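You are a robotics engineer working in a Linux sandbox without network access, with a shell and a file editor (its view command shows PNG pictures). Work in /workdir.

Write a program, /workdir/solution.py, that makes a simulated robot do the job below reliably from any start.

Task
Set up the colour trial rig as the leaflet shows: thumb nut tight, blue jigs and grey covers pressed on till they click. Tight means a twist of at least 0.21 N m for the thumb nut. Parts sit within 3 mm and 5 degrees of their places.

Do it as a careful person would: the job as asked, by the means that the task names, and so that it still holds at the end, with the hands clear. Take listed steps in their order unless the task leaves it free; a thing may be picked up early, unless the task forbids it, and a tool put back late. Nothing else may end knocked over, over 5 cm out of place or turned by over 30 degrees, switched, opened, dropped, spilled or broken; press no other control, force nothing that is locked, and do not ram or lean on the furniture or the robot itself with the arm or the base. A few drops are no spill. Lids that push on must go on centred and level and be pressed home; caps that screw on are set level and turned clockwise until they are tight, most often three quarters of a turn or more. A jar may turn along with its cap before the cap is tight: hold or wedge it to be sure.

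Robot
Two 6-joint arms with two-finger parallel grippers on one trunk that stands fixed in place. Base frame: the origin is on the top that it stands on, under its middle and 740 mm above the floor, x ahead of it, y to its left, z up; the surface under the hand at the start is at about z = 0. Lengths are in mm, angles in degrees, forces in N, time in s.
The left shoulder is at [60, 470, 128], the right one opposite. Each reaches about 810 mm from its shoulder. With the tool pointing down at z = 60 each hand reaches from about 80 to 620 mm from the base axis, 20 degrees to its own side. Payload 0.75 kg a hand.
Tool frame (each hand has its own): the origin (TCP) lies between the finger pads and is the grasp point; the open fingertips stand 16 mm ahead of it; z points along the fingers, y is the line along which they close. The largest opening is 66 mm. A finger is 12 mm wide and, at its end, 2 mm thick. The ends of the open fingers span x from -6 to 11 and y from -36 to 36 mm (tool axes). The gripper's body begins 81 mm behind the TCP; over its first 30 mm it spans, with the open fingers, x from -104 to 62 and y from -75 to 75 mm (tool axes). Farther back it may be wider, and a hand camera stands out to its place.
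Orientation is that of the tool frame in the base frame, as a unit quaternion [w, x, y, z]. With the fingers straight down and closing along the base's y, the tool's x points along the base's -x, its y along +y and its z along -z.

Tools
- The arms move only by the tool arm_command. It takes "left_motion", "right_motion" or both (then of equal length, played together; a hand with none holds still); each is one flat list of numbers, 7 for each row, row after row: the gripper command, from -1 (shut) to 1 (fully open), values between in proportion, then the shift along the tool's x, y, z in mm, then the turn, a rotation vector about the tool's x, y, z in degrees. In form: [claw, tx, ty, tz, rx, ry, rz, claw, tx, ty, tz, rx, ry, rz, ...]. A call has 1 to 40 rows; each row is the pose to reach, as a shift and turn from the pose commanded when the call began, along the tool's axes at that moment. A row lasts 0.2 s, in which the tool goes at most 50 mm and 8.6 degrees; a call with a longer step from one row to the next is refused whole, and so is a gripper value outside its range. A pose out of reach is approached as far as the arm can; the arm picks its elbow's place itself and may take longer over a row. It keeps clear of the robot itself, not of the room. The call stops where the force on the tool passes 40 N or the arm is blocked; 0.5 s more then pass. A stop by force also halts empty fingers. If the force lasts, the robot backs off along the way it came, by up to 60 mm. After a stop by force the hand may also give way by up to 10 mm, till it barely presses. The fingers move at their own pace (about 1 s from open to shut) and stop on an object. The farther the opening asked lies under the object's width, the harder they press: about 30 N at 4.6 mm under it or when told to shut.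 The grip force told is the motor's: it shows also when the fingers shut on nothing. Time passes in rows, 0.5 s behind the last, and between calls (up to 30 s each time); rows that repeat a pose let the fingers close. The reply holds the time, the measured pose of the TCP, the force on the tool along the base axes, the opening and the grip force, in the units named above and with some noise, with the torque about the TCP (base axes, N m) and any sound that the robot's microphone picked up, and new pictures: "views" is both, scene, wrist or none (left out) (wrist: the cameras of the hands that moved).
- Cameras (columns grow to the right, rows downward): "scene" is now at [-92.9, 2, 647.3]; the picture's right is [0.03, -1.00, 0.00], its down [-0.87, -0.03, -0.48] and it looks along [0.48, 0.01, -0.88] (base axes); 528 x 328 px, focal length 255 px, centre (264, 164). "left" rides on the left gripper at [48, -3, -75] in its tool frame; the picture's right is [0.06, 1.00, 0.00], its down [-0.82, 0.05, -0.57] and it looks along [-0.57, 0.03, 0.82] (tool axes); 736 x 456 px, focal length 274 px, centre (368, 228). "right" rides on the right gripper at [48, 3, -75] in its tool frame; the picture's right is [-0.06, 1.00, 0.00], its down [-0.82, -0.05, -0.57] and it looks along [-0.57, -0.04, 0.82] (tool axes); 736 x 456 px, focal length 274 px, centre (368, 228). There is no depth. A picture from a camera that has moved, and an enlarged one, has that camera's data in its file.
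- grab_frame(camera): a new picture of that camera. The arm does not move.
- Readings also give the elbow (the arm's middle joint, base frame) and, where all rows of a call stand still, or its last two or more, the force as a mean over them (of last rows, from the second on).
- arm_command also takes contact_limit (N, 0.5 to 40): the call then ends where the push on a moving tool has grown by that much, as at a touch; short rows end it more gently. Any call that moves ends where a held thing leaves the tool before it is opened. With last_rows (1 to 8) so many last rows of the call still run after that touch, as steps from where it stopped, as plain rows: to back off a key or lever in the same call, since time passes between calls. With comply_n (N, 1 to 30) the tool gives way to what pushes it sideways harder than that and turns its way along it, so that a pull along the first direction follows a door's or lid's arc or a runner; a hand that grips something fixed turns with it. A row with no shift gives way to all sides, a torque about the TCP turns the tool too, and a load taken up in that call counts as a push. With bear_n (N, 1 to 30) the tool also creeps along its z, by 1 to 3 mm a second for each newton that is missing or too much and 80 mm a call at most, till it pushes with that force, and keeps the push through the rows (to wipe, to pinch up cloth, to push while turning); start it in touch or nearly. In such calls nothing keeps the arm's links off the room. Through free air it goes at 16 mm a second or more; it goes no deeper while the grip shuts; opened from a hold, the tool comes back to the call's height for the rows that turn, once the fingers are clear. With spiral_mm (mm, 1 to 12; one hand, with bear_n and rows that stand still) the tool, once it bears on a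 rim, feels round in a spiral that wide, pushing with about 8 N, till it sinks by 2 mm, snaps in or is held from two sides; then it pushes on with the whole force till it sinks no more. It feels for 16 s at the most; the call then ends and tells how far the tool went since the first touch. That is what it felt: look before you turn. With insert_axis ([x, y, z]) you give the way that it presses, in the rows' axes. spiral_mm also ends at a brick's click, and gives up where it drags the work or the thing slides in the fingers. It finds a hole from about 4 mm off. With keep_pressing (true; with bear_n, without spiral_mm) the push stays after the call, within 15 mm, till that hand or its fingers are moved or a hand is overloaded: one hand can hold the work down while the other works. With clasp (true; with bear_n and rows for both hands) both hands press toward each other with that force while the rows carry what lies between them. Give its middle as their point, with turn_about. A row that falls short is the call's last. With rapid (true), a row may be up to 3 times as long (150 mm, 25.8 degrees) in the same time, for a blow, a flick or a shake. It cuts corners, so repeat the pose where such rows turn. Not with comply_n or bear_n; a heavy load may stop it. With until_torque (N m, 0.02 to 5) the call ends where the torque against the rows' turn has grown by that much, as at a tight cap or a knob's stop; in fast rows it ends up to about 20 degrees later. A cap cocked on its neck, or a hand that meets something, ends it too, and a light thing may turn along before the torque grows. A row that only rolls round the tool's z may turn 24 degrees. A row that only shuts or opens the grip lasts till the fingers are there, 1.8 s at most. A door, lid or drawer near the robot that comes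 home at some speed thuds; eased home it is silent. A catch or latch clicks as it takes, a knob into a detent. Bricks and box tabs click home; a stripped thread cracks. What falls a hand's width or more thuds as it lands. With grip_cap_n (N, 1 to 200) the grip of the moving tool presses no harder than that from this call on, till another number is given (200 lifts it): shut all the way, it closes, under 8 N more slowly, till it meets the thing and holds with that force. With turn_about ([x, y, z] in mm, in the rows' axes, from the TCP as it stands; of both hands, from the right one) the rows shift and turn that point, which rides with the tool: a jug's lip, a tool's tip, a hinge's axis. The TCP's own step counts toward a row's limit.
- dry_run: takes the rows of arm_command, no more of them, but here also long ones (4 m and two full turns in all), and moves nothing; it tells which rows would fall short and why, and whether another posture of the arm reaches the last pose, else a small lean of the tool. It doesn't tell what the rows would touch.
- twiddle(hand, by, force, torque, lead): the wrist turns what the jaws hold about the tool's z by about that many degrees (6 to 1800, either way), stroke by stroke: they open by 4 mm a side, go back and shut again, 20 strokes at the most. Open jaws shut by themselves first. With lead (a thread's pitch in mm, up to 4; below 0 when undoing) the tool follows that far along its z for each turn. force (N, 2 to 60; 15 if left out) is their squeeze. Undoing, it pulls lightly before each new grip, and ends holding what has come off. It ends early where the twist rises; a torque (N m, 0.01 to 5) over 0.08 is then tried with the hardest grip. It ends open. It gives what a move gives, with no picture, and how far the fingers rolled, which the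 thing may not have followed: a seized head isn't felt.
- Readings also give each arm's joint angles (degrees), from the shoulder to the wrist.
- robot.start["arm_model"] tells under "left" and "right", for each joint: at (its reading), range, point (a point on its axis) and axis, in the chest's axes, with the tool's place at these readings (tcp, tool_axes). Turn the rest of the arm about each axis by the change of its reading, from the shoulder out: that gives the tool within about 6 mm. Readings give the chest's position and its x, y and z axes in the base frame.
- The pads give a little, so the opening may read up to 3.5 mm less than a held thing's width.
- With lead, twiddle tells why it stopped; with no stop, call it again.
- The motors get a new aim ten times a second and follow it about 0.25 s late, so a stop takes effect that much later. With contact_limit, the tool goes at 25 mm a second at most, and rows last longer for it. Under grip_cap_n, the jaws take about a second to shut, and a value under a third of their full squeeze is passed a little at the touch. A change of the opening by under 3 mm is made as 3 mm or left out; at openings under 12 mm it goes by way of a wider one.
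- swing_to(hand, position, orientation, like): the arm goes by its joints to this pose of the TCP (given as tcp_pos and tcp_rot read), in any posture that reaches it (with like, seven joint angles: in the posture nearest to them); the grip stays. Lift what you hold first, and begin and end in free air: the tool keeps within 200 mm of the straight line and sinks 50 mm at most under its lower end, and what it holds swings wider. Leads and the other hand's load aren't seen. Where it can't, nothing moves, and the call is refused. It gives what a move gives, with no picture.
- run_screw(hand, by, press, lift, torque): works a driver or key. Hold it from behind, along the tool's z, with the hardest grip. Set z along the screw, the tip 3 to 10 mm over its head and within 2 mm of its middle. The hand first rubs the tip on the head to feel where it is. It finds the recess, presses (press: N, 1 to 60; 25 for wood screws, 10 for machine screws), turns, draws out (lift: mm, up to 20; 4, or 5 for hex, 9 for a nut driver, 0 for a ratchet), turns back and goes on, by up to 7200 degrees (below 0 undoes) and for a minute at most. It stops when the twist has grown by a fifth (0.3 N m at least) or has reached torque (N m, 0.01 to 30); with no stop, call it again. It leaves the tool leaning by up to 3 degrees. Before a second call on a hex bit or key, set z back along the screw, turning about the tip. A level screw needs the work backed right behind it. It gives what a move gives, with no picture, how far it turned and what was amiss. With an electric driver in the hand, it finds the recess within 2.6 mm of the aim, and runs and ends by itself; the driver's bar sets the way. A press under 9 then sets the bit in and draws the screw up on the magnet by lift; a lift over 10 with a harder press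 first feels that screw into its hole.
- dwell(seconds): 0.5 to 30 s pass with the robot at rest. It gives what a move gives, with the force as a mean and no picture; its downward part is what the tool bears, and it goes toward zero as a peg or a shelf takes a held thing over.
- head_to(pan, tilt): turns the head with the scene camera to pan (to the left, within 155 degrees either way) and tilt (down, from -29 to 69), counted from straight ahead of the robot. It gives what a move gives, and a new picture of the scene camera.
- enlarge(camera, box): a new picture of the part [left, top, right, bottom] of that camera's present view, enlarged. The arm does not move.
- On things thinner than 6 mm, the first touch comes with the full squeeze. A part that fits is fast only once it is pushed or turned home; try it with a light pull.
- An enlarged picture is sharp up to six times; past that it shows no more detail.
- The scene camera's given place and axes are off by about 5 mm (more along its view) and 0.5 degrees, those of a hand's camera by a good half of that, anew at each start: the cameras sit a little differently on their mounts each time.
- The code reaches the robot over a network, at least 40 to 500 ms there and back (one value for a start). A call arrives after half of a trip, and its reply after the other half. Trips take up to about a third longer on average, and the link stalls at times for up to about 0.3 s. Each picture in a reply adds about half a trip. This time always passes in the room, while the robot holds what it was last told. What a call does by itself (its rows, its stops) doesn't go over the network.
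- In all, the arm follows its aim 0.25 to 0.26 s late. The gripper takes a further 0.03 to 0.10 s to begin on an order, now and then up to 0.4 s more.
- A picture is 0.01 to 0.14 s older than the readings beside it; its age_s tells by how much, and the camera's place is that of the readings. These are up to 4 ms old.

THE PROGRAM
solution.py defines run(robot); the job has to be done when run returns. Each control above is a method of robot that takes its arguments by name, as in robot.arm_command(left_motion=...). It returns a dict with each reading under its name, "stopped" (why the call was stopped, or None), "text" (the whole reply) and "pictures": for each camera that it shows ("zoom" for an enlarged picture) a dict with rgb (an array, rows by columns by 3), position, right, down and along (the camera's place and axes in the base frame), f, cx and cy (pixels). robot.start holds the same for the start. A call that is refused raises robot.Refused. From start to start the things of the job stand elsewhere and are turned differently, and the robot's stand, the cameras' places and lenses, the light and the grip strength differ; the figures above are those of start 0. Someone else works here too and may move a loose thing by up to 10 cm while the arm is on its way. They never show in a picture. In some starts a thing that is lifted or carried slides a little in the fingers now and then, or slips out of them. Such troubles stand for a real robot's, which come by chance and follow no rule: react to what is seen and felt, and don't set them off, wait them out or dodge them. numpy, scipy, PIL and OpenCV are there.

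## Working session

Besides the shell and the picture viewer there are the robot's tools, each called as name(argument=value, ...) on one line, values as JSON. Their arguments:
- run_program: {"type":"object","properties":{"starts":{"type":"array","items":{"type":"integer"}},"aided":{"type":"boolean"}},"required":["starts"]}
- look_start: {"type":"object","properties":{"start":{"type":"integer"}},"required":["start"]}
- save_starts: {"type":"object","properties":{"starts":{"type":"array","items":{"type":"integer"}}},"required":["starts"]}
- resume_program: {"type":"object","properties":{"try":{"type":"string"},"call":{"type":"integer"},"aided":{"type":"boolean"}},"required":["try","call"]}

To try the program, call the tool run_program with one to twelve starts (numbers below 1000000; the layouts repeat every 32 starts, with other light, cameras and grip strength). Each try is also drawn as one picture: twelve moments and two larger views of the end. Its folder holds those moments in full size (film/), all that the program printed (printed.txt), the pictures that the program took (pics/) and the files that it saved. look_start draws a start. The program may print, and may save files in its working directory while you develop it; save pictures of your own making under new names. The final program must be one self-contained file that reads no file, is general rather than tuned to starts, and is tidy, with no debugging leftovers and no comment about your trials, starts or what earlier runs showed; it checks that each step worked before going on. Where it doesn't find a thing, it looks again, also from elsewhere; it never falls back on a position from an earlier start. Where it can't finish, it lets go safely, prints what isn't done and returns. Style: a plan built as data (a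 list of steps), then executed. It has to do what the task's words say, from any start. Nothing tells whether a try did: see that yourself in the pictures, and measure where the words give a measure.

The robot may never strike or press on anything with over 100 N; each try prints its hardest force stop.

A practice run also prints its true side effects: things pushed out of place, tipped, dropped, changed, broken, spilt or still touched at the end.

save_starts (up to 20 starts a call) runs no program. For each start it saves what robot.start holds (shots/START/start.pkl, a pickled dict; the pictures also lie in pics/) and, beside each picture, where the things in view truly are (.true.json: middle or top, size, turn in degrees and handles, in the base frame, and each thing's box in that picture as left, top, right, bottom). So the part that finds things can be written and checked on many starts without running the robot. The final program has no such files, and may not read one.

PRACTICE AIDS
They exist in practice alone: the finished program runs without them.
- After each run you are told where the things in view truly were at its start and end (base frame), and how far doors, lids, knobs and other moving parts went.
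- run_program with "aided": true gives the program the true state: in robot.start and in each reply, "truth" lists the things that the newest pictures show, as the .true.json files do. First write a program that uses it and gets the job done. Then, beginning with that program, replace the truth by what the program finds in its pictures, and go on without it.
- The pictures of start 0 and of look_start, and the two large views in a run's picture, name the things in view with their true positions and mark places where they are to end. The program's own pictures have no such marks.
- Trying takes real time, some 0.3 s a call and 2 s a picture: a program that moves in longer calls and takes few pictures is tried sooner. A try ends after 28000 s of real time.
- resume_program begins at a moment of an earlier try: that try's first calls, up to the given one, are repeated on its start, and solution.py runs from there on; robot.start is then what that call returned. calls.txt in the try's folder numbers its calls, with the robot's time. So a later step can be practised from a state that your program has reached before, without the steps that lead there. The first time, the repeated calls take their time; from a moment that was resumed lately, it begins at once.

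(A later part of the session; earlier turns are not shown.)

```bash
cd /workdir; cat src/h_survey.py src/i_cell.py
```

```text
# --------------------------------------------------------------------------
# Finding things: a picture is laid flat on the table and matched by colour
# --------------------------------------------------------------------------

CELL = 2.0
GRID = np.stack(np.meshgrid(np.arange(-60, 730, CELL), np.arange(-900, 760, CELL), [0.0], indexing="ij"), -1)[:, :, 0]
BENCH = (GRID[..., 0] < 700) & (GRID[..., 1] > -740) & (GRID[..., 1] < 560)
BLACK, ORANGE = (-3, -0.55, 0, 0.35, 0, 0.22), (-1.2, 0.6, 0.2, 0.9, -0.25, 0.45)
PALETTE = {  # ranges of brightness, red over green and blue over green, counted from the table's
    "table": [(-0.9, 0.45, -0.06, 0.035, -0.06, 0.04)],
    "base": [(-1.2, -0.25, -0.2, -0.025, 0.06, 0.24)],
    "paper": [(-0.25, 0.8, 0.07, 0.17, -0.02, 0.075)],
    "white": [(0, 0.8, 0.07, 0.32, -0.02, 0.07)],
    "steel": [(-0.55, 0.8, 0.035, 0.15, 0.025, 0.12)],
    "cover": [(-0.7, 0.7, 0, 0.17, 0.085, 0.2)],
    "red": [(-1.8, 0.2, 0.8, 2.2, -0.1, 0.35)],
    "yellow": [(-1.6, 0.4, 0.12, 0.55, -2, -0.3)],
    "brass": [(-1.8, -0.2, 0.12, 0.55, -1.3, -0.2)],
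    "jig": [(-1.2, 0.4, -0.3, 0.3, 0.24, 0.7), ORANGE],
    "stem": [BLACK, ORANGE],
    "black": [BLACK],
}
ZOOM = 4
TILES = [[132 * i, 41 + 82 * j, 132 * i + 132, 123 + 82 * j] for j in range(3) for i in range(4)]


def stitched(overview, tiles):
    """One sharp picture from an overview and enlarged parts of it, in the overview's colours."""
    rgb = cv2.resize(overview["rgb"], None, fx=ZOOM, fy=ZOOM, interpolation=cv2.INTER_CUBIC)
    for (left, top, right, bottom), tile in zip(TILES, tiles):
        coarse = overview["rgb"][top:bottom, left:right].astype(np.float32)
        small = cv2.resize(tile["rgb"], coarse.shape[1::-1], interpolation=cv2.INTER_AREA).astype(np.float32)
        ratio = (cv2.GaussianBlur(coarse, (0, 0), 9) + 8) / (cv2.GaussianBlur(small, (0, 0), 9) + 8)
        size = ((right - left) * ZOOM, (bottom - top) * ZOOM)
        sharp = (cv2.resize(tile["rgb"], size, interpolation=cv2.INTER_AREA) + 8.0) * cv2.resize(ratio, size) - 8
        rgb[top * ZOOM:bottom * ZOOM, left * ZOOM:right * ZOOM] = np.clip(sharp, 0, 255)
    return dict(overview, rgb=rgb, **{key: overview[key] * ZOOM for key in ("f", "cx", "cy")})


def grown(mask, mm):
    size = 2 * int(round(mm / CELL)) + 1
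    return cv2.dilate(mask.astype(np.uint8), cv2.getStructuringElement(cv2.MORPH_ELLIPSE, (size, size))) > 0


def window(image, corner, size):
    """A part of a map, with zeros where it reaches over the map's edge."""
    out = np.zeros(size, np.float32)
    low, high = np.clip(corner, 0, image.shape), np.clip(corner + size, 0, image.shape)
    if np.all(high > low):
        a, b = low - corner, high - corner
        out[a[0]:b[0], a[1]:b[1]] = image[low[0]:high[0], low[1]:high[1]]
    return out


class Overhead:
    """A view laid flat on the table: where each material's colour shows, and what is accounted for."""

    def __init__(self, view, known=()):
        self.view = view
        pixels = view.project(GRID)
        self.open = view.shows(pixels) & (view.depth(GRID) > 20)
        for shape, T in view.screens:
            self.open &= ~grown(self.painted(shape, T) > 0, 6)
        colours = view.sample(colour_of(view.rgb), pixels)
        bare = self.open & BENCH & (GRID[..., 0] > 60)
        for thing in known:
            bare &= self.painted(thing.shape, thing.T) == 0
        colours -= self.table_colour(colours[bare if bare.any() else BENCH])
        self.maps = {tag: np.any([cv2.inRange(colours, r[::2], r[1::2]) for r in ranges], 0) & self.open
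                     for tag, ranges in PALETTE.items()}
        self.odd = self.open & ~self.maps["table"]
        for thing in known:
            self.account_for(thing)

    @staticmethod
    def table_colour(colours):
        """The commonest greenish colour."""
        colours = colours[::max(len(colours) // 3000, 1)]
        green = colours[colours[:, 1] <= np.percentile(colours[:, 1], 70)]
        crowd = cKDTree(green[:, 1:]).query_ball_point(green[:, 1:], 0.02, return_length=True)
        return np.median(green[np.abs(green[:, 1:] - green[crowd.argmax(), 1:]).max(1) < 0.04], 0)

    def cast(self, points):
        """The map cells (row, column) on which points show."""
        eye = self.view.eye
        flat = eye[:2] + (points[..., :2] - eye[:2]) * eye[2] / np.maximum(eye[2] - points[..., 2:], 0.12 * eye[2])
        return (flat - GRID[0, 0, :2]) / CELL

    def painted(self, shape, T, corner=(0, 0), size=GRID.shape[:2]):
        """For each cell the number of the shape's solid that shows there, or 0."""
        image = np.zeros(size, np.uint8)
        eye = apply(inv(T), self.view.eye)
        for k in np.argsort([-np.linalg.norm(s.centre - eye) for s in shape.solids]):
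            cells = (self.cast(apply(T, shape.solids[k].points)) - corner)[:, ::-1]
            hull = cv2.convexHull(cells.astype(np.float32))[:, 0]
            hull -= 0.45 * unit(hull - hull.mean(0))
            cv2.fillConvexPoly(image, np.rint(hull * 16).astype(np.int32), int(k) + 1, shift=4)
        return image

    def account_for(self, thing):
        """Takes a thing's own colours off the maps; what lies on top of it stays."""
        image, tags = self.painted(thing.shape, thing.T), [s.tag for s in thing.shape.solids]
        near = grown(image > 0, 4)
        own = np.zeros_like(near)
        for tag in set(tags):
            own |= self.maps[tag] & grown(np.isin(image, 1 + np.flatnonzero(np.array(tags) == tag)), 4)
        own = near & grown(own, 2) if thing.kind is not LEAFLET else near
        self.maps = {tag: image & ~own for tag, image in self.maps.items()}
        self.odd &= ~own

    def evidence(self, kind):
        """For each of a kind's materials, and for its surroundings, what each cell says for or against it."""
        against = -0.4 * self.odd - self.maps["table"]
        layers = {s.tag: np.where(self.maps[s.tag], 1, against) for s in kind.shape.solids}
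        layers["around"] = -0.7 * self.maps[kind.colour]
        layers["decides"] = self.odd | self.maps["table"]
        return {name: layer.astype(np.float32) for name, layer in layers.items()}

    def match(self, kind, T, reach, evidence):
        """Slides a thing over the map by up to reach. Returns the best score (1 at most) and pose."""
        cells = np.clip(self.cast(apply(T, kind.shape.points)), -20, np.array(GRID.shape[:2]) + 20)
        corner = np.floor(cells.min(0)).astype(int) - 5
        size, slack = np.ceil(cells.max(0)).astype(int) + 6 - corner, int(reach / CELL)
        image, tags = self.painted(kind.shape, T, corner, size), np.array([""] + [s.tag for s in kind.shape.solids])

        def total(name, mask):
            return cv2.matchTemplate(window(evidence[name], corner - slack, size + 2 * slack),
                                     mask.astype(np.float32), cv2.TM_CCORR)

        scores = sum(total(tag, (tags == tag)[image]) for tag in set(tags[1:]))
        scores += total("around", grown(image > 0, 8) & ~grown(image > 0, 2))
        scores /= 0.7 * total("decides", image > 0) + 0.3 * np.count_nonzero(image) + 1
        best = np.unravel_index(scores.argmax(), scores.shape)
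        eye, middle = self.view.eye, apply(T, kind.shape.centre)
        return scores[best], shift(*(np.array(best) - slack) * CELL * (1 - middle[2] / eye[2])) @ T

    def refutes(self, thing):
        """Whether the view shows that a thing is not at its place."""
        image = self.painted(thing.shape, thing.T) > 0
        return np.count_nonzero(image & self.maps["table"]) > 0.25 * np.count_nonzero(image)

    def seeds(self, kind, region):
        """Points of the table on which the kind's colour shows."""
        spread = kind.shape.radius / 4 / CELL
        density = cv2.GaussianBlur((self.maps[kind.colour] & region).astype(np.float32), (0, 0), spread)
        peaks = (density == ndimage.maximum_filter(density, int(2 * spread) * 2 + 1)) & (density > 0.12)
        chosen = []
        for point in GRID[peaks][np.argsort(-density[peaks])][:400]:
            if all(np.linalg.norm(point - other) > 0.6 * kind.shape.radius for other in chosen):
                chosen.append(point)
        return chosen[:30]

    def guesses(self, kind, region, tilts):
        """Likely poses of things of a kind, as (score, pose): a few for each seed and way of lying."""
        evidence, eye, radius, found = self.evidence(kind), self.view.eye, kind.shape.radius, []

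        def best(T, yaws, reach):
            middle = apply(T, kind.shape.centre)
            return max((self.match(kind, about(middle, rz(yaw)) @ T, reach, evidence) for yaw in yaws),
                       key=lambda option: option[0])

        for seed, tilt in itertools.product(self.seeds(kind, region), tilts):
            T = toppled(tilt, kind.shape)
            T = shift(*(seed + (eye - seed) * apply(T, kind.shape.centre)[2] / eye[2])[:2]) @ T
            step = 2.5 if kind in FIXTURES else 15
            yaws = np.arange(-10, 11, step) if kind in FIXTURES else np.arange(0, 360 / (1 if tilt % 180 else len(kind.turns)), step)
            score, T = best(T, yaws, 0.7 * radius + 8)
            for turn in (0, 180) if kind is COVER and tilt else (0,):
                T = about(apply(T, kind.shape.centre), rz(turn)) @ T
                for _ in range(4 if kind in FIXTURES else 2):
                    score, T = best(T, (0, -step / 3, step / 3) if len(yaws) > 1 else (0,), radius / 6 + 2)
                if score > 0.2 and not any(np.all(np.abs(to_twist(inv(T) @ other)) < 4) for _, other in found):
                    found.append((score, T))
        return found

    def clutter(self, things):
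        """Points on whatever else may stand on the table, as high as its outline in the picture allows."""
        odd = self.odd & ~self.maps["yellow"]
        for thing in things:
            odd &= ~grown(self.painted(thing.shape, thing.T) > 0, 24)
        odd = cv2.morphologyEx(odd.astype(np.uint8), cv2.MORPH_OPEN, np.ones((3, 3), np.uint8))
        points, columns = GRID[::3, ::3][odd[::3, ::3] > 0], []
        odd = grown(odd, 4)
        for height in range(0, 170, 8):
            cells = np.rint(self.cast(points + height * UP)).astype(int)
            points = points[odd[tuple(np.clip(cells, 0, np.array(odd.shape) - 1).T)]]
            columns.append(points + (height + 4) * UP)
        return np.vstack(columns)


FLAT, LOOSE = (5, 5, 0.5, 0.4, 0.4, 8), (6, 6, 5, 7, 7, 8)


def lifted(shape, T, eye, supports):
    """The pose drawn toward the eye till the shape no longer sinks into the table or other things."""
    middle = apply(T, shape.centre)
    for height in range(0, 90, 2):
        there = shift(*(eye - middle) * height / (eye[2] - middle[2])) @ T
        points = apply(there, shape.cloud[::4])
        if points[:, 2].min() > -1.5 and all(other.gap(apply(inv(place), points), 0) > -3.6 for other, place in supports):
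            return there
    return T


def fitted(kind, T, view, things):
    """Fits a guess to the picture's edges: as it would lie on the table, or else leaning on other things."""
    shape, middle = kind.shape, apply(T, kind.shape.centre)
    reach = int(np.clip(7 * view.f / np.linalg.norm(middle - view.eye), 7, 16))
    reaches = (reach, int(0.7 * reach), 5, 4, 3, 3)
    near = [(t.shape, t.T) for t in things if np.linalg.norm(t.middle - middle) < t.shape.radius + shape.radius + 60]
    best = fit(shape, T, [view], FLAT, reaches, near)
    if kind in FIXTURES or best.support > 0.93 or all(s.gap(apply(inv(P) @ T, shape.cloud), 9) > 8 for s, P in near):
        return best
    for _ in range(2):
        leaning = fit(shape, lifted(shape, T, view.eye, near), [view], LOOSE, reaches, near)
        T = leaning.T
    return leaning if leaning.support > best.support + 0.04 and apply(T, shape.points)[:, 2].min() > -3 else best


def find(flat, wanted, known, region=BENCH, upset=(), hints=()):
    """Finds up to wanted[kind] things beside the known ones. Only kinds in upset may lie in unusual ways."""
    view, found = flat.view, []
    queue = [(2, None, thing.kind, thing.T) for thing in hints]
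    queue += [(0.5 + score / 2, None, kind, T) for kind in wanted if wanted[kind]
              for score, T in flat.guesses(kind, region, kind.tilts if kind in upset else kind.usual)]
    evidence = functools.lru_cache(None)(lambda kind, count: flat.evidence(kind))
    while queue:
        queue.sort(key=lambda entry: entry[0])
        merit, rated, kind, T = queue.pop()
        if merit < (0.5 if kind in FIXTURES else 0.6):
            break
        if sum(t.kind is kind for t in found) == wanted[kind]:
            continue
        if rated == len(found):
            found.append(Thing(kind, T, merit))
            flat.account_for(found[-1])
        elif flat.match(kind, T, 8, evidence(kind, len(found)))[0] > 0.2:
            result = fitted(kind, T, view, known + found)
            score = flat.match(kind, result.T, 2, evidence(kind, len(found)))[0]
            unusual = kind.lie(result.T) not in kind.usual + kind.tilts[:1]
            if score > 0.2:
                queue.append((0.4 * score + 0.6 * result.support - 0.04 * unusual, len(found), kind, result.T))
    return found
# --------------------------------------------------------------------------
# The work cell: what is known about it, and looking at it with the hands
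# --------------------------------------------------------------------------


WALL = np.mgrid[180:181, -800:800:16, 8:400:16].reshape(3, -1).T  # behind the leaflet, in its frame


def farthest_apart(postures, count):
    """A varied choice of postures, in an order that is short to go through."""
    Q, weights = np.array(postures), np.array([2, 2, 1.5, 1, 1.3, 0.5])
    chosen = [np.abs(Q - np.median(Q, 0)).sum(1).argmin()]
    while len(chosen) < min(count, len(Q)):
        chosen.append(np.min([np.linalg.norm((Q - Q[k]) * weights, axis=1) for k in chosen], 0).argmax())
    order = [chosen.pop(0)]
    while chosen:
        order.append(chosen.pop(np.argmin([np.abs(Q[k] - Q[order[-1]]).max() for k in chosen])))
    return Q[order]


class Cell:
    def __init__(self, robot, seats):
        self.robot, self.seats = robot, seats
        self.arms = [Arm(robot, "left"), Arm(robot, "right")]
        self.things, self.rig, self.clutter = [], None, np.zeros((0, 3))
        self.upset = set()  # kinds of which a thing may have fallen over
        self.at_work, self.sightings = None, []
        self.scene, self.scene_error = None, np.eye(4)

    # What is where

    def standing(self):
        """The things that are in no hand."""
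        held = [arm.load.thing for arm in self.arms if arm.load]
        return [t for t in self.things if t not in held]

    def loose(self, kind=None):
        return [t for t in self.standing() if t.loose and kind in (None, t.kind)]

    def obstacles(self, *ignored):
        wall = [apply(t.T, WALL) for t in self.things if t.kind is LEAFLET]
        return Obstacles([self.clutter, TRUNK.cloud] + wall + [t.cloud for t in self.standing() if t not in ignored])

    def neighbours(self, thing):
        return [(t.shape, t.T) for t in self.standing() if t is not thing and t.kind is not LEAFLET
                and np.linalg.norm(t.middle - thing.middle) < t.shape.radius + thing.shape.radius + 60]

    # Moving about

    @staticmethod
    def parking(arm):
        return arm.solve(shift(200, -520 * arm.side, 300) @ DOWN)

    def park(self):
        if self.at_work:
            self.travel(self.at_work, self.parking(self.at_work))
            self.at_work = None

    def travel(self, arm, goal, opening=None, margin=ROOMY):
        """Takes an arm to a posture, with the other one out of its way."""
        if self.at_work is not arm:
            self.park()
            self.at_work = arm
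        widest = arm.width if arm.load else max(arm.width, opening or 0)
        arm.sweep(route(arm, goal, self.obstacles(), widest, margin), opening=opening)

    def viewpoints(self, arm, target, distance, tilts, margin):
        """Postures in free air from which the hand's camera sees a point."""
        obstacles, postures = self.obstacles(), []
        for azimuth, tilt, roll in itertools.product(range(0, 360, 30), tilts, range(0, 360, 45)):
            q = arm.solve(gazing(arm, target, distance, azimuth, tilt, roll), 8)
            if (q is not None and abs(q[3]) < 80 and abs(q[5]) < 150
                    and obstacles.clearance(arm, q, FULL_OPENING, reach=margin) >= margin):
                postures.append(q)
        return postures

    # Looking with the scene camera

    def scene_view(self):
        view = View(self.scene, camera_pose(self.scene) @ self.scene_error)
        view.screens = [(TRUNK, np.eye(4))] + [limb for arm in self.arms for limb in arm.limbs()]
        return view

    def survey(self, pan=0):
        self.park()
        overview = self.robot.head_to(pan=pan, tilt=58)["pictures"]["scene"]
        tiles = [self.robot.enlarge(camera="scene", box=tile)["pictures"]["zoom"] for tile in TILES]
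        self.scene = stitched(overview, tiles)
        self.read_scene()

    def read_scene(self):
        view = self.scene_view()
        missing = {kind: 1 for kind in FIXTURES if not any(t.kind is kind for t in self.things)}
        if missing:
            self.things += find(Overhead(view, self.things), missing, self.things)
            self.rig = next((t for t in self.things if t.kind is BASE), None)
        self.clutter = self.take_stock(view).clutter(self.things)

    def align_scene(self):
        """Corrects the scene camera's place, so that it shows the rig where the hands found it."""
        view = self.scene_view()
        given, points = view.T, corners((-85, 85), (-85, 85), [30])
        pixels = view.project(apply(self.rig.surveyed, points))

        def misfit(twist):
            view.T = given @ from_twist(twist)
            return np.r_[(view.project(apply(self.rig.T, points)) - pixels).ravel() / 0.5, twist / (4, 4, 7, 0.5, 0.5, 0.5)]

        self.scene_error = from_twist(least_squares(misfit, np.zeros(6)).x)
        self.things = [self.rig]
        self.read_scene()

    def take_stock(self, view, centre=None, radius=np.inf):
        """Brings the loose things up to date: all of them, or those that a hand sees round a point."""
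        close = centre is not None
        old = [t for t in self.loose() if not close or np.linalg.norm(t.middle - centre) < radius]
        known = [t for t in self.standing() if t not in old]
        flat = Overhead(view, known)
        region = BENCH & (np.linalg.norm(GRID - view.on_level(view.project(centre), 0), axis=2) < radius) if close else BENCH
        self.things = [t for t in self.things if t not in old]
        wanted = {kind: kind.count - sum(t.kind is kind for t in self.things) for kind in PARTS}
        found = find(flat, wanted, known, region, self.upset, old)
        for new in found:
            same = [t for t in old if t.kind is new.kind and np.linalg.norm(t.middle - new.middle) < 25]
            thing = min(same, key=lambda t: np.linalg.norm(t.middle - new.middle), default=new)
            if close or not thing.seen_close or np.linalg.norm(thing.middle - new.middle) > 8:
                thing.T, thing.seen_close = new.T, close
            thing.merit = new.merit
            self.things.append(thing)
            self.clutter = self.clutter[np.linalg.norm((self.clutter - thing.middle)[:, :2], axis=1) > thing.shape.radius + 15]
            old = [t for t in old if t is not thing]
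        for thing in old:
            if not flat.refutes(thing) and sum(t.kind is thing.kind for t in self.things) < thing.kind.count:
                thing.merit = 0.0
                self.things.append(thing)
        return flat

    # Looking with the hands

    def view(self, arm):
        view = hand_view(arm, arm.picture())
        view.screens = [(TRUNK, np.eye(4))] + ([(arm.load.shape, arm.pose @ arm.load.grip)] if arm.load else [])
        return view

    def calibrate(self, arm):
        """Looks at the base from many sides, to learn where the hand and its camera truly are."""
        for q in farthest_apart(self.viewpoints(arm, apply(self.rig.T, (0, 0, 30)), 250, (10, 25, 40), 45), 9):
            self.travel(arm, q, FULL_OPENING, margin=35)
            view = self.view(arm)
            found = seek_landmark(BASE.shape, self.rig.T, view, 20 if arm.calibrated else 46)
            if found.support > 0.65:
                self.sightings.append(Sighting(arm, arm.joints, self.rig, view, found))
                adjust(self.arms, self.sightings)
                arm.calibrated = sum(s.arm is arm for s in self.sightings) >= 3

    def look_for(self, thing, arm):
        """Looks at a loose thing from where the hand is. Returns whether it is there."""
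        view, centre = self.view(arm), thing.middle
        for radius in (thing.shape.radius + 65, 200):
            self.take_stock(view, centre, radius)
            if thing in self.things:
                return thing.merit > 0
        return False

    def search(self, kind):
        """Goes over the table with the hands' cameras till a loose thing of a kind shows."""
        self.upset.add(kind)
        for x, y in ((150, 0), (0, -200), (150, -330), (-170, -330), (-170, 0), (0, 200), (-170, 280), (180, 300)):
            target = self.rig.T[:3, 3] + (x, y, 0)
            postures = [(arm, q) for arm in self.arms for q in self.viewpoints(arm, target, 300, (0, 15, 30), 25)]
            if postures and not self.loose(kind):
                arm, q = min(postures, key=lambda option: strain(option[1]) + 5 * option[0].tool(option[1])[2, 2])
                self.travel(arm, q, FULL_OPENING)
                self.take_stock(self.view(arm), target, 240)

    def drift(self, view):
        """The small move that takes the rig from where it is known to where this view shows it."""
        members = [t for t in self.things if t is self.rig or (t.seat and t.kind not in (JIG, COVER))]
        assembly = joined([(t.shape, inv(self.rig.T) @ t.T) for t in members])
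        others = [(t.shape, t.T) for t in self.things if t.seat and t not in members]
        found = fit(assembly, self.rig.T, [view], (1.5, 1.5, 1, 0.25, 0.25, 0.3), (8, 5, 4, 3, 3), others)
        return found.T @ inv(self.rig.T)

    def refit(self, thing, view, sigma, T=None):
        """Fits a thing near its known pose, or near T."""
        return fit(thing.shape, thing.T if T is None else T, [view], sigma, (12, 8, 6, 4, 3, 3), self.neighbours(thing))

    def check_grip(self, arm, view):
        """Measures how the load lies in the hand; it may have slid along the pads, or swung or rolled between them."""
        load, tool, view.screens = arm.load, arm.pose, []

        def measured(T):
            return fit(load.shape, T, [view], (2, 0.6, 2, 1, 3, 1), (12, 8, 6, 4, 3, 3), frame=tool)

        down = -tool[2, :3] * (1, 0, 1)
        slides = [tool @ from_twist(np.r_[down * mm, 0, turn, 0]) @ inv(tool)
                  for mm in (0, 4, 8) for turn in (0, -9, 9, -18, 18)]
        rolls = (0, -7, 7, -14, 14, -21, 21) if load.thing.kind in (SHIELD, JIG) else (0,)
        found = measured(tool @ load.grip)
        for changes in (zip(slides[:1] * 6, rolls[1:]), zip(slides[1:], [0] * 14), itertools.product(slides[1:], rolls[1:])):
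            if found.support < 0.8:
                best = max((measured(slide @ tool @ load.grip @ rz(roll)) for slide, roll in changes),
                           key=lambda other: other.support, default=found)
                found = best if best.support > found.support + 0.06 else found
        if found.support < 0.55:
            raise Trouble("the %s lies badly in the hand" % load.thing.kind.name)
        load.grip = inv(tool) @ found.T
        view.screens = [(TRUNK, np.eye(4)), (load.shape, found.T)]
        return found
```

```bash
cd /workdir; cat src/j_skills.py src/k_assembly.py
```

```text
# --------------------------------------------------------------------------
# Taking things and putting them down
# --------------------------------------------------------------------------


def takeable(arms, thing, obstacles, limit=np.inf):
    return any(best_stance(arm, thing, grasp, alike(thing.kind, thing.T), obstacles, 0, limit - grasp.cost)
               for grasp in thing.kind.grasps for arm in arms)


def clearing(cell, things):
    """A move that takes one of some things out of the way, or None."""
    for thing in things:
        obstacles = cell.obstacles(thing)
        spots = [s for s in free_spots(thing, obstacles, cell.rig) if np.linalg.norm(s[0] - thing.middle[:2]) > 90]
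        as_it_lies = Destination(thing, releases(thing, spots, [thing.kind.lie(thing.T)]), obstacles)
        move = righting(thing, spots, obstacles).move(cell.arms, thing.T) or as_it_lies.move(cell.arms, thing.T)
        if move:
            return move
    return None


def hemmed_in(cell):
    """The loose things that the hands could not take once the rig has grown up to their turn."""
    found, grown_up = [], []
    for kind, group in itertools.groupby(cell.seats, lambda seat: seat.kind):
        grown_up += [apply(cell.rig.T @ seat.T, kind.shape.cloud) for seat in group]
        fixed = Obstacles(grown_up + [TRUNK.cloud] + [t.cloud for t in cell.things if not t.loose])
        found += [t for t in cell.loose(kind)
                  if np.linalg.norm(t.middle - cell.rig.middle) < 260 and not takeable(cell.arms, t, fixed, 6)]
    return found


def next_move(cell, kind, goals, lift):
    """The best move toward getting a thing of a kind to one of the goals: straight there, or by way of the table."""
    arms, loose = cell.arms, cell.loose()
    in_the_way = [t for t in loose if t.kind is not kind and (
        t in lying_over(cell.rig, cell.rig.T, loose) or t in lying_over(Thing(kind, goals[0][0]), goals[0][0], loose))]
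    covered = {t: lying_over(t, t.T, loose) for t in cell.loose(kind)}
    things = [t for t in covered if not covered[t]]
    move = clearing(cell, in_the_way or ([] if things else sum(covered.values(), [])))
    if move:
        return move

    def options(thing):
        """Ways to move a thing, the shortest first."""
        obstacles = cell.obstacles(thing)
        direct = Destination(thing, goals, obstacles, lift, final=True)
        yield direct.move(arms, thing.T, EASY[True])
        spots = free_spots(thing, obstacles, cell.rig)
        righted = righting(thing, spots, obstacles)
        yield righted.move(arms, thing.T, EASY[False])
        yield restaging(arms, thing, spots, obstacles, (direct, righted)).move(arms, thing.T) if takeable(
            arms, thing, obstacles) else None
        yield direct.move(arms, thing.T) or righted.move(arms, thing.T)

    things = things or list(covered)
    for moves in zip(*map(options, things)):
        if any(moves):
            return min(filter(None, moves), key=lambda m: m.cost - m.thing.seen_close + 3 * (m.thing.merit == 0))
    for thing in things:
        move = clearing(cell, sorted((t for t in loose if t is not thing and np.linalg.norm(t.middle - thing.middle) < 130),
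                                     key=lambda t: np.linalg.norm(t.middle - thing.middle)))
        if move:
            return move
    raise Trouble("no way to take a %s" % kind.name)


def close_in(arm, T, back):
    """Goes to the tool pose T along the fingers, from that far back."""
    arm.settle(T @ shift(z=12 - back), 2, 3)
    arm.glide(T @ shift(z=-14), 12)
    arm.settle(T @ shift(z=-12), 2, 5, 2)
    arm.glide(T, 5)
    arm.settle(T, 1.2, 0.9, 3)


def grip(cell, thing, pick):
    """Shuts the fingers on a thing, coming from the stance's hover."""
    arm = pick.arm
    close_in(arm, pick.place @ pick.grasp.T, np.linalg.norm(pick.way(pick.empty)))
    arm.set_opening(0)
    if not -6 < arm.width - pick.grasp.width < 3:
        raise Trouble("the %s was missed" % thing.kind.name)
    arm.load = Load(thing, inv(pick.grasp.T), pick)


def confirmed(cell, move):
    """Looks at the thing from the hover. Returns the move fitted to what is seen, or None if it has to be planned anew."""
    thing, pick = move.thing, move.pick
    cell.travel(pick.arm, pick.empty, pick.opening)
    if not cell.look_for(thing, pick.arm):
        thing.failures[pick.arm, pick.grasp] += 1
        return None
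    place = min((T for T, _ in alike(thing.kind, thing.T)), key=lambda T: np.abs(T - pick.place)[:3, :3].sum())
    change = to_twist(inv(pick.place) @ place)
    if np.linalg.norm(change[:3]) > 15 or np.linalg.norm(change[3:]) > 12:
        return None
    pick = stance(pick.arm, thing, pick.grasp, place, cell.obstacles(thing))
    if pick and abs(pick.opening - pick.arm.opening) > 2:
        pick.arm.set_opening(pick.opening)
    return pick and move._replace(pick=pick)


def let_go(put):
    """Opens the fingers and draws them back."""
    arm = put.arm
    if arm.load:
        arm.load.thing.T = arm.pose @ arm.load.grip
    arm.set_opening(put.opening)
    arm.load = None
    arm.glide(shift(*put.way(put.empty)) @ arm.pose, 12)


def set_down(cell, put):
    """Lays the load on the table and looks how it has come to lie."""
    arm, load, thing = put.arm, put.arm.load, put.arm.load.thing
    cell.travel(arm, put.loaded)
    with contextlib.suppress(Trouble):
        cell.check_grip(arm, cell.view(arm))
    T = put.place @ put.grasp.T
    lowest = [apply(place, thing.shape.points)[:, 2].min() for place in (put.place, T @ load.grip)]
    T = shift(z=lowest[0] - lowest[1]) @ T
    arm.glide(shift(z=6) @ T, 10)
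    arm.glide(shift(z=-0.5) @ T, 4, free=False)
    let_go(put)
    lie = thing.kind.lie(thing.T)
    cell.upset |= {thing.kind} if lie not in thing.kind.usual else set()
    level = min((rx(lie) @ rz(yaw) for yaw in thing.kind.turns), key=lambda R: angle_between(R[2, :3], thing.T[2, :3]))
    thing.T = about(thing.middle, swing(thing.T[:3, :3] @ level[2, :3], UP)) @ thing.T
    thing.T = shift(z=-apply(thing.T, thing.shape.points)[:, 2].min()) @ thing.T
    cell.look_for(thing, arm)


def carry_out(cell, move):
    """Takes a thing up, and puts it down again unless the move is final. Returns whether it was where it was expected."""
    move = confirmed(cell, move)
    if move is None:
        return False
    thing, pick, arm = move.thing, move.pick, move.pick.arm
    thing.failures[arm, pick.grasp] += 1
    grip(cell, thing, pick)
    cell.check_grip(arm, cell.view(arm))
    arm.glide(shift(*pick.way(pick.loaded)) @ arm.pose, 12)
    if not move.final:
        set_down(cell, move.put)
        thing.failures.clear()
    return True


def fetch(cell, kind, goals, lift):
    """Takes up a thing of a kind so that it can go to one of the goals. Returns the stance for that."""
    for _ in range(12):
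        if not cell.loose(kind):
            cell.upset.add(kind)
            cell.survey()
            cell.search(kind)
        if not cell.loose(kind):
            raise Trouble("no %s is to be seen" % kind.name)
        move = next_move(cell, kind, goals, lift)
        if carry_out(cell, move) and move.final:
            return move.put
    raise Trouble("no %s could be taken up" % kind.name)


def make_safe(cell):
    """After a trouble: puts a load back where it was taken from, and draws the hand clear."""
    arm = cell.at_work
    if arm is None:
        return
    arm.read(cell.robot.dwell(seconds=0.5))
    if arm.load and arm.width < arm.load.origin.grasp.width - 7:
        cell.upset.add(arm.load.thing.kind)
        cell.things.remove(arm.load.thing) if arm.load.thing.loose else None
        arm.load = None
    elif arm.load and arm.load.thing.loose:
        rise(cell, arm, UP)
        set_down(cell, arm.load.origin)
    elif arm.squeeze > 5 and arm.width > 3:
        arm.load = None
        arm.set_opening(arm.width + 10)
    rise(cell, arm, -arm.pose[:3, 2])


def rise(cell, arm, direction):
    """Moves in a straight line till the hand and its load are in free air."""
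    obstacles, goal = cell.obstacles(), None
    for distance in range(0, 130, 10):
        q = arm.solve(shift(*(direction * distance)) @ arm.pose, 1)
        if q is None:
            break
        goal = arm.tool(q)
        if obstacles.clearance(arm, q, arm.width, arm.load) >= ROOMY:
            break
    if goal is not None:
        arm.glide(goal, 8, free=False)
# --------------------------------------------------------------------------
# Putting the rig together
# --------------------------------------------------------------------------

SEARCH = [(0, 0), (0, 0)] + [tuple(ring(radius, 0, n=6)[k, :2]) for radius in (1.3, 2.5) for k in (0, 3, 1, 4, 2, 5)]
LEANS = (0, 10, -10, 20, -20, 30, -30)
TURNING = {JIG: [g for along in (19, -19) for g in from_above(88, 4, 20, (0, 180), LEANS, along)],
           COVER: from_above(19, 5, 25.2, (0, 180), LEANS)}
PRESSING = {kind: [Grasp((0, 0, axis), rz(yaw) @ ry(lean), -radius, 24, abs(lean) / 6)
                   for yaw in (90, -90) for lean in LEANS]
            for kind, axis, radius in ((JIG, 90, 10), (COVER, 18.7, 12.6))}
UNSURE = (1.5, 1.5, 4, 1.5, 1.5, 4)
PITCH, STROKE, TWIST = 1.25, 165, 0.34


class Seat:
    """A place on the rig. On its way down the part may land on a rim at the heights catches, and stops at rest."""

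    def __init__(self, name, kind, T, catches, rest=0.0, host=None):
        self.name, self.kind, self.T, self.catches, self.rest, self.host = name, kind, T, catches, rest, host
        self.thing, self.done = None, set()


def align(cell, put, seat):
    """Hovers over the seat, measuring both the grip and the rig. Returns the pose that the load is to reach."""
    arm, load = put.arm, put.arm.load
    cell.travel(arm, put.loaded)
    for _ in range(2):
        view = cell.view(arm)
        cell.check_grip(arm, view)
        if seat.host:
            host = seat.host.thing
            place = cell.refit(host, view, (1.5, 1.5, 1, 0.5, 0.5, 3)).T @ inv(host.T) @ put.place
        else:
            place = cell.drift(view) @ put.place
        arm.glide(shift(z=seat.catches[0] + 7) @ place @ inv(load.grip), 10)
    return place


def thread_on(arm, place, catches):
    """Lowers the load past each catch, trying a little to the sides where it lands on a rim."""
    def above(height, aside=(0, 0)):
        return shift(*aside, height) @ place @ inv(arm.load.grip)

    for catch in catches:
        for aside in SEARCH:
            if catch == catches[0]:
                arm.settle(above(catch + 3, aside), 0.5, 2)
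            else:
                arm.glide(above(catch + 3, aside), 5, free=False)
            arm.glide(above(catch - 8, aside), 3, free=False)
            if (arm.pose @ arm.load.grip)[2, 3] - place[2, 3] < catch - 3.5:
                break
        else:
            raise Trouble("the %s does not go on" % arm.load.thing.kind.name)
    return above


def unseated(seat):
    """Counts a part as loose again, and its steps as undone."""
    seat.thing.seat, seat.thing = None, None
    seat.done.clear()
    return Trouble("the %s is not in its place" % seat.name)


def inspect(cell, seat, arm, sigma=(1, 1, 0.4, 0.3, 0.3, 4)):
    """Measures how the part lies. Returns its shift and turn from the seat, and its pose as this hand sees it."""
    view, thing = cell.view(arm), seat.thing
    drift = cell.drift(view)
    found = cell.refit(thing, view, sigma, drift @ thing.T)
    if found.support < 0.5:
        cell.upset.add(thing.kind)
        raise unseated(seat)
    thing.T, goal = inv(drift) @ found.T, cell.rig.T @ seat.T
    turns = [heading((inv(goal) @ thing.T)[:3, 0])] if thing.shape.round else thing.kind.turns
    return min((to_twist(inv(goal) @ thing.T @ rz(-yaw)) for yaw in turns), key=lambda twist: abs(twist[5])), found.T


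def put_on(cell, seat):
    """Fetches a part and slides it down onto its seat."""
    kind, goal = seat.kind, cell.rig.T @ seat.T
    if seat.host:
        goal = seat.host.thing.T @ inv(seat.host.T) @ seat.T
    goals = [(goal @ rz(yaw), abs(yaw) / 180) for yaw in range(-180, 180, 15)] if kind is JIG else alike(kind, goal)
    put = fetch(cell, kind, goals, seat.catches[0])
    arm, thing, clicks = put.arm, put.arm.load.thing, put.arm.clicks
    above = thread_on(arm, align(cell, put, seat), seat.catches)
    arm.glide(above(seat.rest - 1), 5, free=False)
    let_go(put)
    thing.T, thing.seat, seat.thing = shift(z=max(thing.T[2, 3] - goal[2, 3], 0)) @ put.place, seat, thing
    error, _ = inspect(cell, seat, arm, UNSURE)
    if np.hypot(*error[:2]) > 2.6 or error[2] > seat.rest + 3 or np.hypot(*error[3:5]) > 5:
        raise unseated(seat)
    thing.T = shift(z=seat.rest) @ cell.rig.T @ seat.T @ rz(error[5])
    if arm.clicks > clicks:
        seat.done.add(press_home)


def upright(arm, point, roll):
    """The posture with the tool straight down at a point, and the wrist rolled clockwise by so much."""
    return np.r_[arm.posture(shift(*point) @ rz(heading(point - arm.shoulder)) @ DOWN)[:5], roll * arm.side]


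def over_nut(cell, seat):
    """Brings the open fingers round the nut, with the wrist wound back. Returns the arm and its TCP's place."""
    point = (cell.rig.T @ seat.T)[:3, 3] + (FINGERTIP + 1.5) * UP
    arm = min(cell.arms, key=lambda a: np.linalg.norm(point - a.shoulder))
    cell.travel(arm, upright(arm, point + 65 * UP, -STROKE), 42)
    error, seen = inspect(cell, seat, arm, UNSURE)
    height = float(np.clip(error[2], 0, seat.rest + 2))
    point = np.r_[seen[:2, 3], point[2] + height]
    close_in(arm, arm.tool(upright(arm, point, -STROKE)), 65 - height)
    return arm, point


def off_nut(cell, seat, arm):
    """Lets the nut go. Returns how high it stands over its seat."""
    arm.set_opening(42)
    arm.glide(shift(z=60) @ arm.pose, 12)
    return inspect(cell, seat, arm, UNSURE)[0][2]


def run_down(cell, seat):
    """Turns the nut with a light grip, stroke by stroke, till it meets the shield."""
    arm, point = over_nut(cell, seat)
    lowest = (cell.rig.T @ seat.T)[2, 3] + FINGERTIP + 1.5
    for _ in range(10):
        arm.set_opening(0, most=12)
        point[2] = max(point[2] - PITCH * STROKE / 180, lowest)
        try:
            arm.sweep([upright(arm, point, STROKE)], free=False, until_torque=0.12)
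        except Stopped:
            break
        arm.set_opening(42)
        arm.sweep([upright(arm, point, -STROKE)])
    seat.thing.T = shift(z=point[2] - lowest) @ cell.rig.T @ seat.T
    if off_nut(cell, seat, arm) > 2.5:
        raise Trouble("the thumb nut is not down")


def tighten(cell, seat):
    """Twists the nut with a firm grip, a little at a time, till the wrist feels that it is tight."""
    arm, point = over_nut(cell, seat)
    arm.set_opening(0)
    for roll in np.arange(2 - STROKE, 0, 2):
        arm.follow([upright(arm, point, roll)], free=False)
        twist = -arm.moment @ arm.pose[:3, 2]
        if twist >= TWIST:
            break
    if off_nut(cell, seat, arm) > 2.5 or twist < TWIST:
        seat.done.discard(run_down)
        raise Trouble("the thumb nut is not tight")


def strokes(cell, thing, turns):
    """Ways to turn a seated part by one of some angles, or as far as an arm can: (cost, angle, first and last stance)."""
    obstacles = cell.obstacles(thing)
    for arm, grasp in itertools.product(cell.arms, TURNING[thing.kind]):
        first = stance(arm, thing, grasp, thing.T, obstacles, None)
        for turn in turns if first else ():
            angles, last = [], arm.solve(thing.T @ grasp.T)
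            for angle in np.linspace(0, turn, int(abs(turn) / 6) + 2)[1:]:
                q = arm.solve(thing.T @ rz(angle) @ grasp.T, 6)
                if q is None or np.abs(q - last).max() > 25 or obstacles.clearance(arm, q, first.opening, reach=3) < 3:
                    break
                angles, last = [angle] + angles, q
            for angle in angles:
                end = stance(arm, thing, grasp, thing.T @ rz(angle), obstacles, None)
                if end:
                    yield abs(turn - angle) / 6 + grasp.cost + max(first.cost, end.cost), angle, first, end
                    break


def levelled(T):
    return shift(*T[:3, 3]) @ rz(heading(T[:3, 0]))


def turn_round(cell, seat):
    """Turns a jig on its spindle till its head points as in the leaflet."""
    thing, goal = seat.thing, cell.rig.T @ seat.T
    for _ in range(8):
        off = wrap(heading((inv(thing.T) @ goal)[:3, 0]), 360 / len(thing.kind.turns))
        if abs(off) < 2:
            return
        turns = [off] + [off - 360 * np.sign(off)] * int(abs(off) > 120)
        best = min(strokes(cell, thing, turns), key=lambda option: option[0], default=None)
        if best is None:
            break
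        _, turn, first, end = best
        arm, grasp = first.arm, first.grasp
        cell.travel(arm, first.empty, first.opening)
        seen = levelled(inspect(cell, seat, arm)[1])
        turn += wrap(heading(first.place[:3, 0]) - heading(thing.T[:3, 0]))
        close_in(arm, seen @ grasp.T, np.linalg.norm(first.way(first.empty)))
        arm.set_opening(0, most=15)
        arm.follow([arm.posture(seen @ rz(turn * share) @ grasp.T) for share in eased(abs(turn) / 6)], free=False)
        thing.T = thing.T @ rz(turn)
        let_go(end)
        inspect(cell, seat, arm)
    raise Trouble("the %s is turned wrongly" % seat.name)


def press_home(cell, seat):
    """Presses on a part with the spread fingertips, harder and harder till it clicks."""
    thing, obstacles = seat.thing, cell.obstacles(seat.thing)
    stances = [stance(arm, thing, grasp, thing.T, obstacles, None) for arm in cell.arms for grasp in PRESSING[thing.kind]]
    pad = min(filter(None, stances), key=lambda s: s.cost + s.grasp.cost + 2 * thing.failures[s.arm, s.grasp], default=None)
    if pad is None:
        raise Trouble("no way to press the %s" % seat.name)
    arm = pad.arm
    cell.travel(arm, pad.empty, pad.opening)
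    T = levelled(inspect(cell, seat, arm)[1]) @ pad.grasp.T
    close_in(arm, T @ shift(z=-3), np.linalg.norm(pad.way(pad.empty)) - 3)
    clicks = arm.clicks
    with contextlib.suppress(Stopped):
        for force in range(5, 42, 3):
            arm.follow(arm.line(shift(z=-1) @ T, 3), free=False, push=(0, 0, -force), rest=2)
            if arm.clicks > clicks:
                break
    if arm.clicks > clicks:
        seat.done.add(press_home)
        thing.T[2, 3] = (cell.rig.T @ seat.T)[2, 3]
    arm.glide(T @ shift(z=-3), 3, free=False)
    arm.glide(shift(*pad.way(pad.empty)) @ T, 12)
    inspect(cell, seat, arm)
    if arm.clicks == clicks:
        thing.failures[arm, pad.grasp] += 1
        raise Trouble("the %s has not clicked" % seat.name)
```

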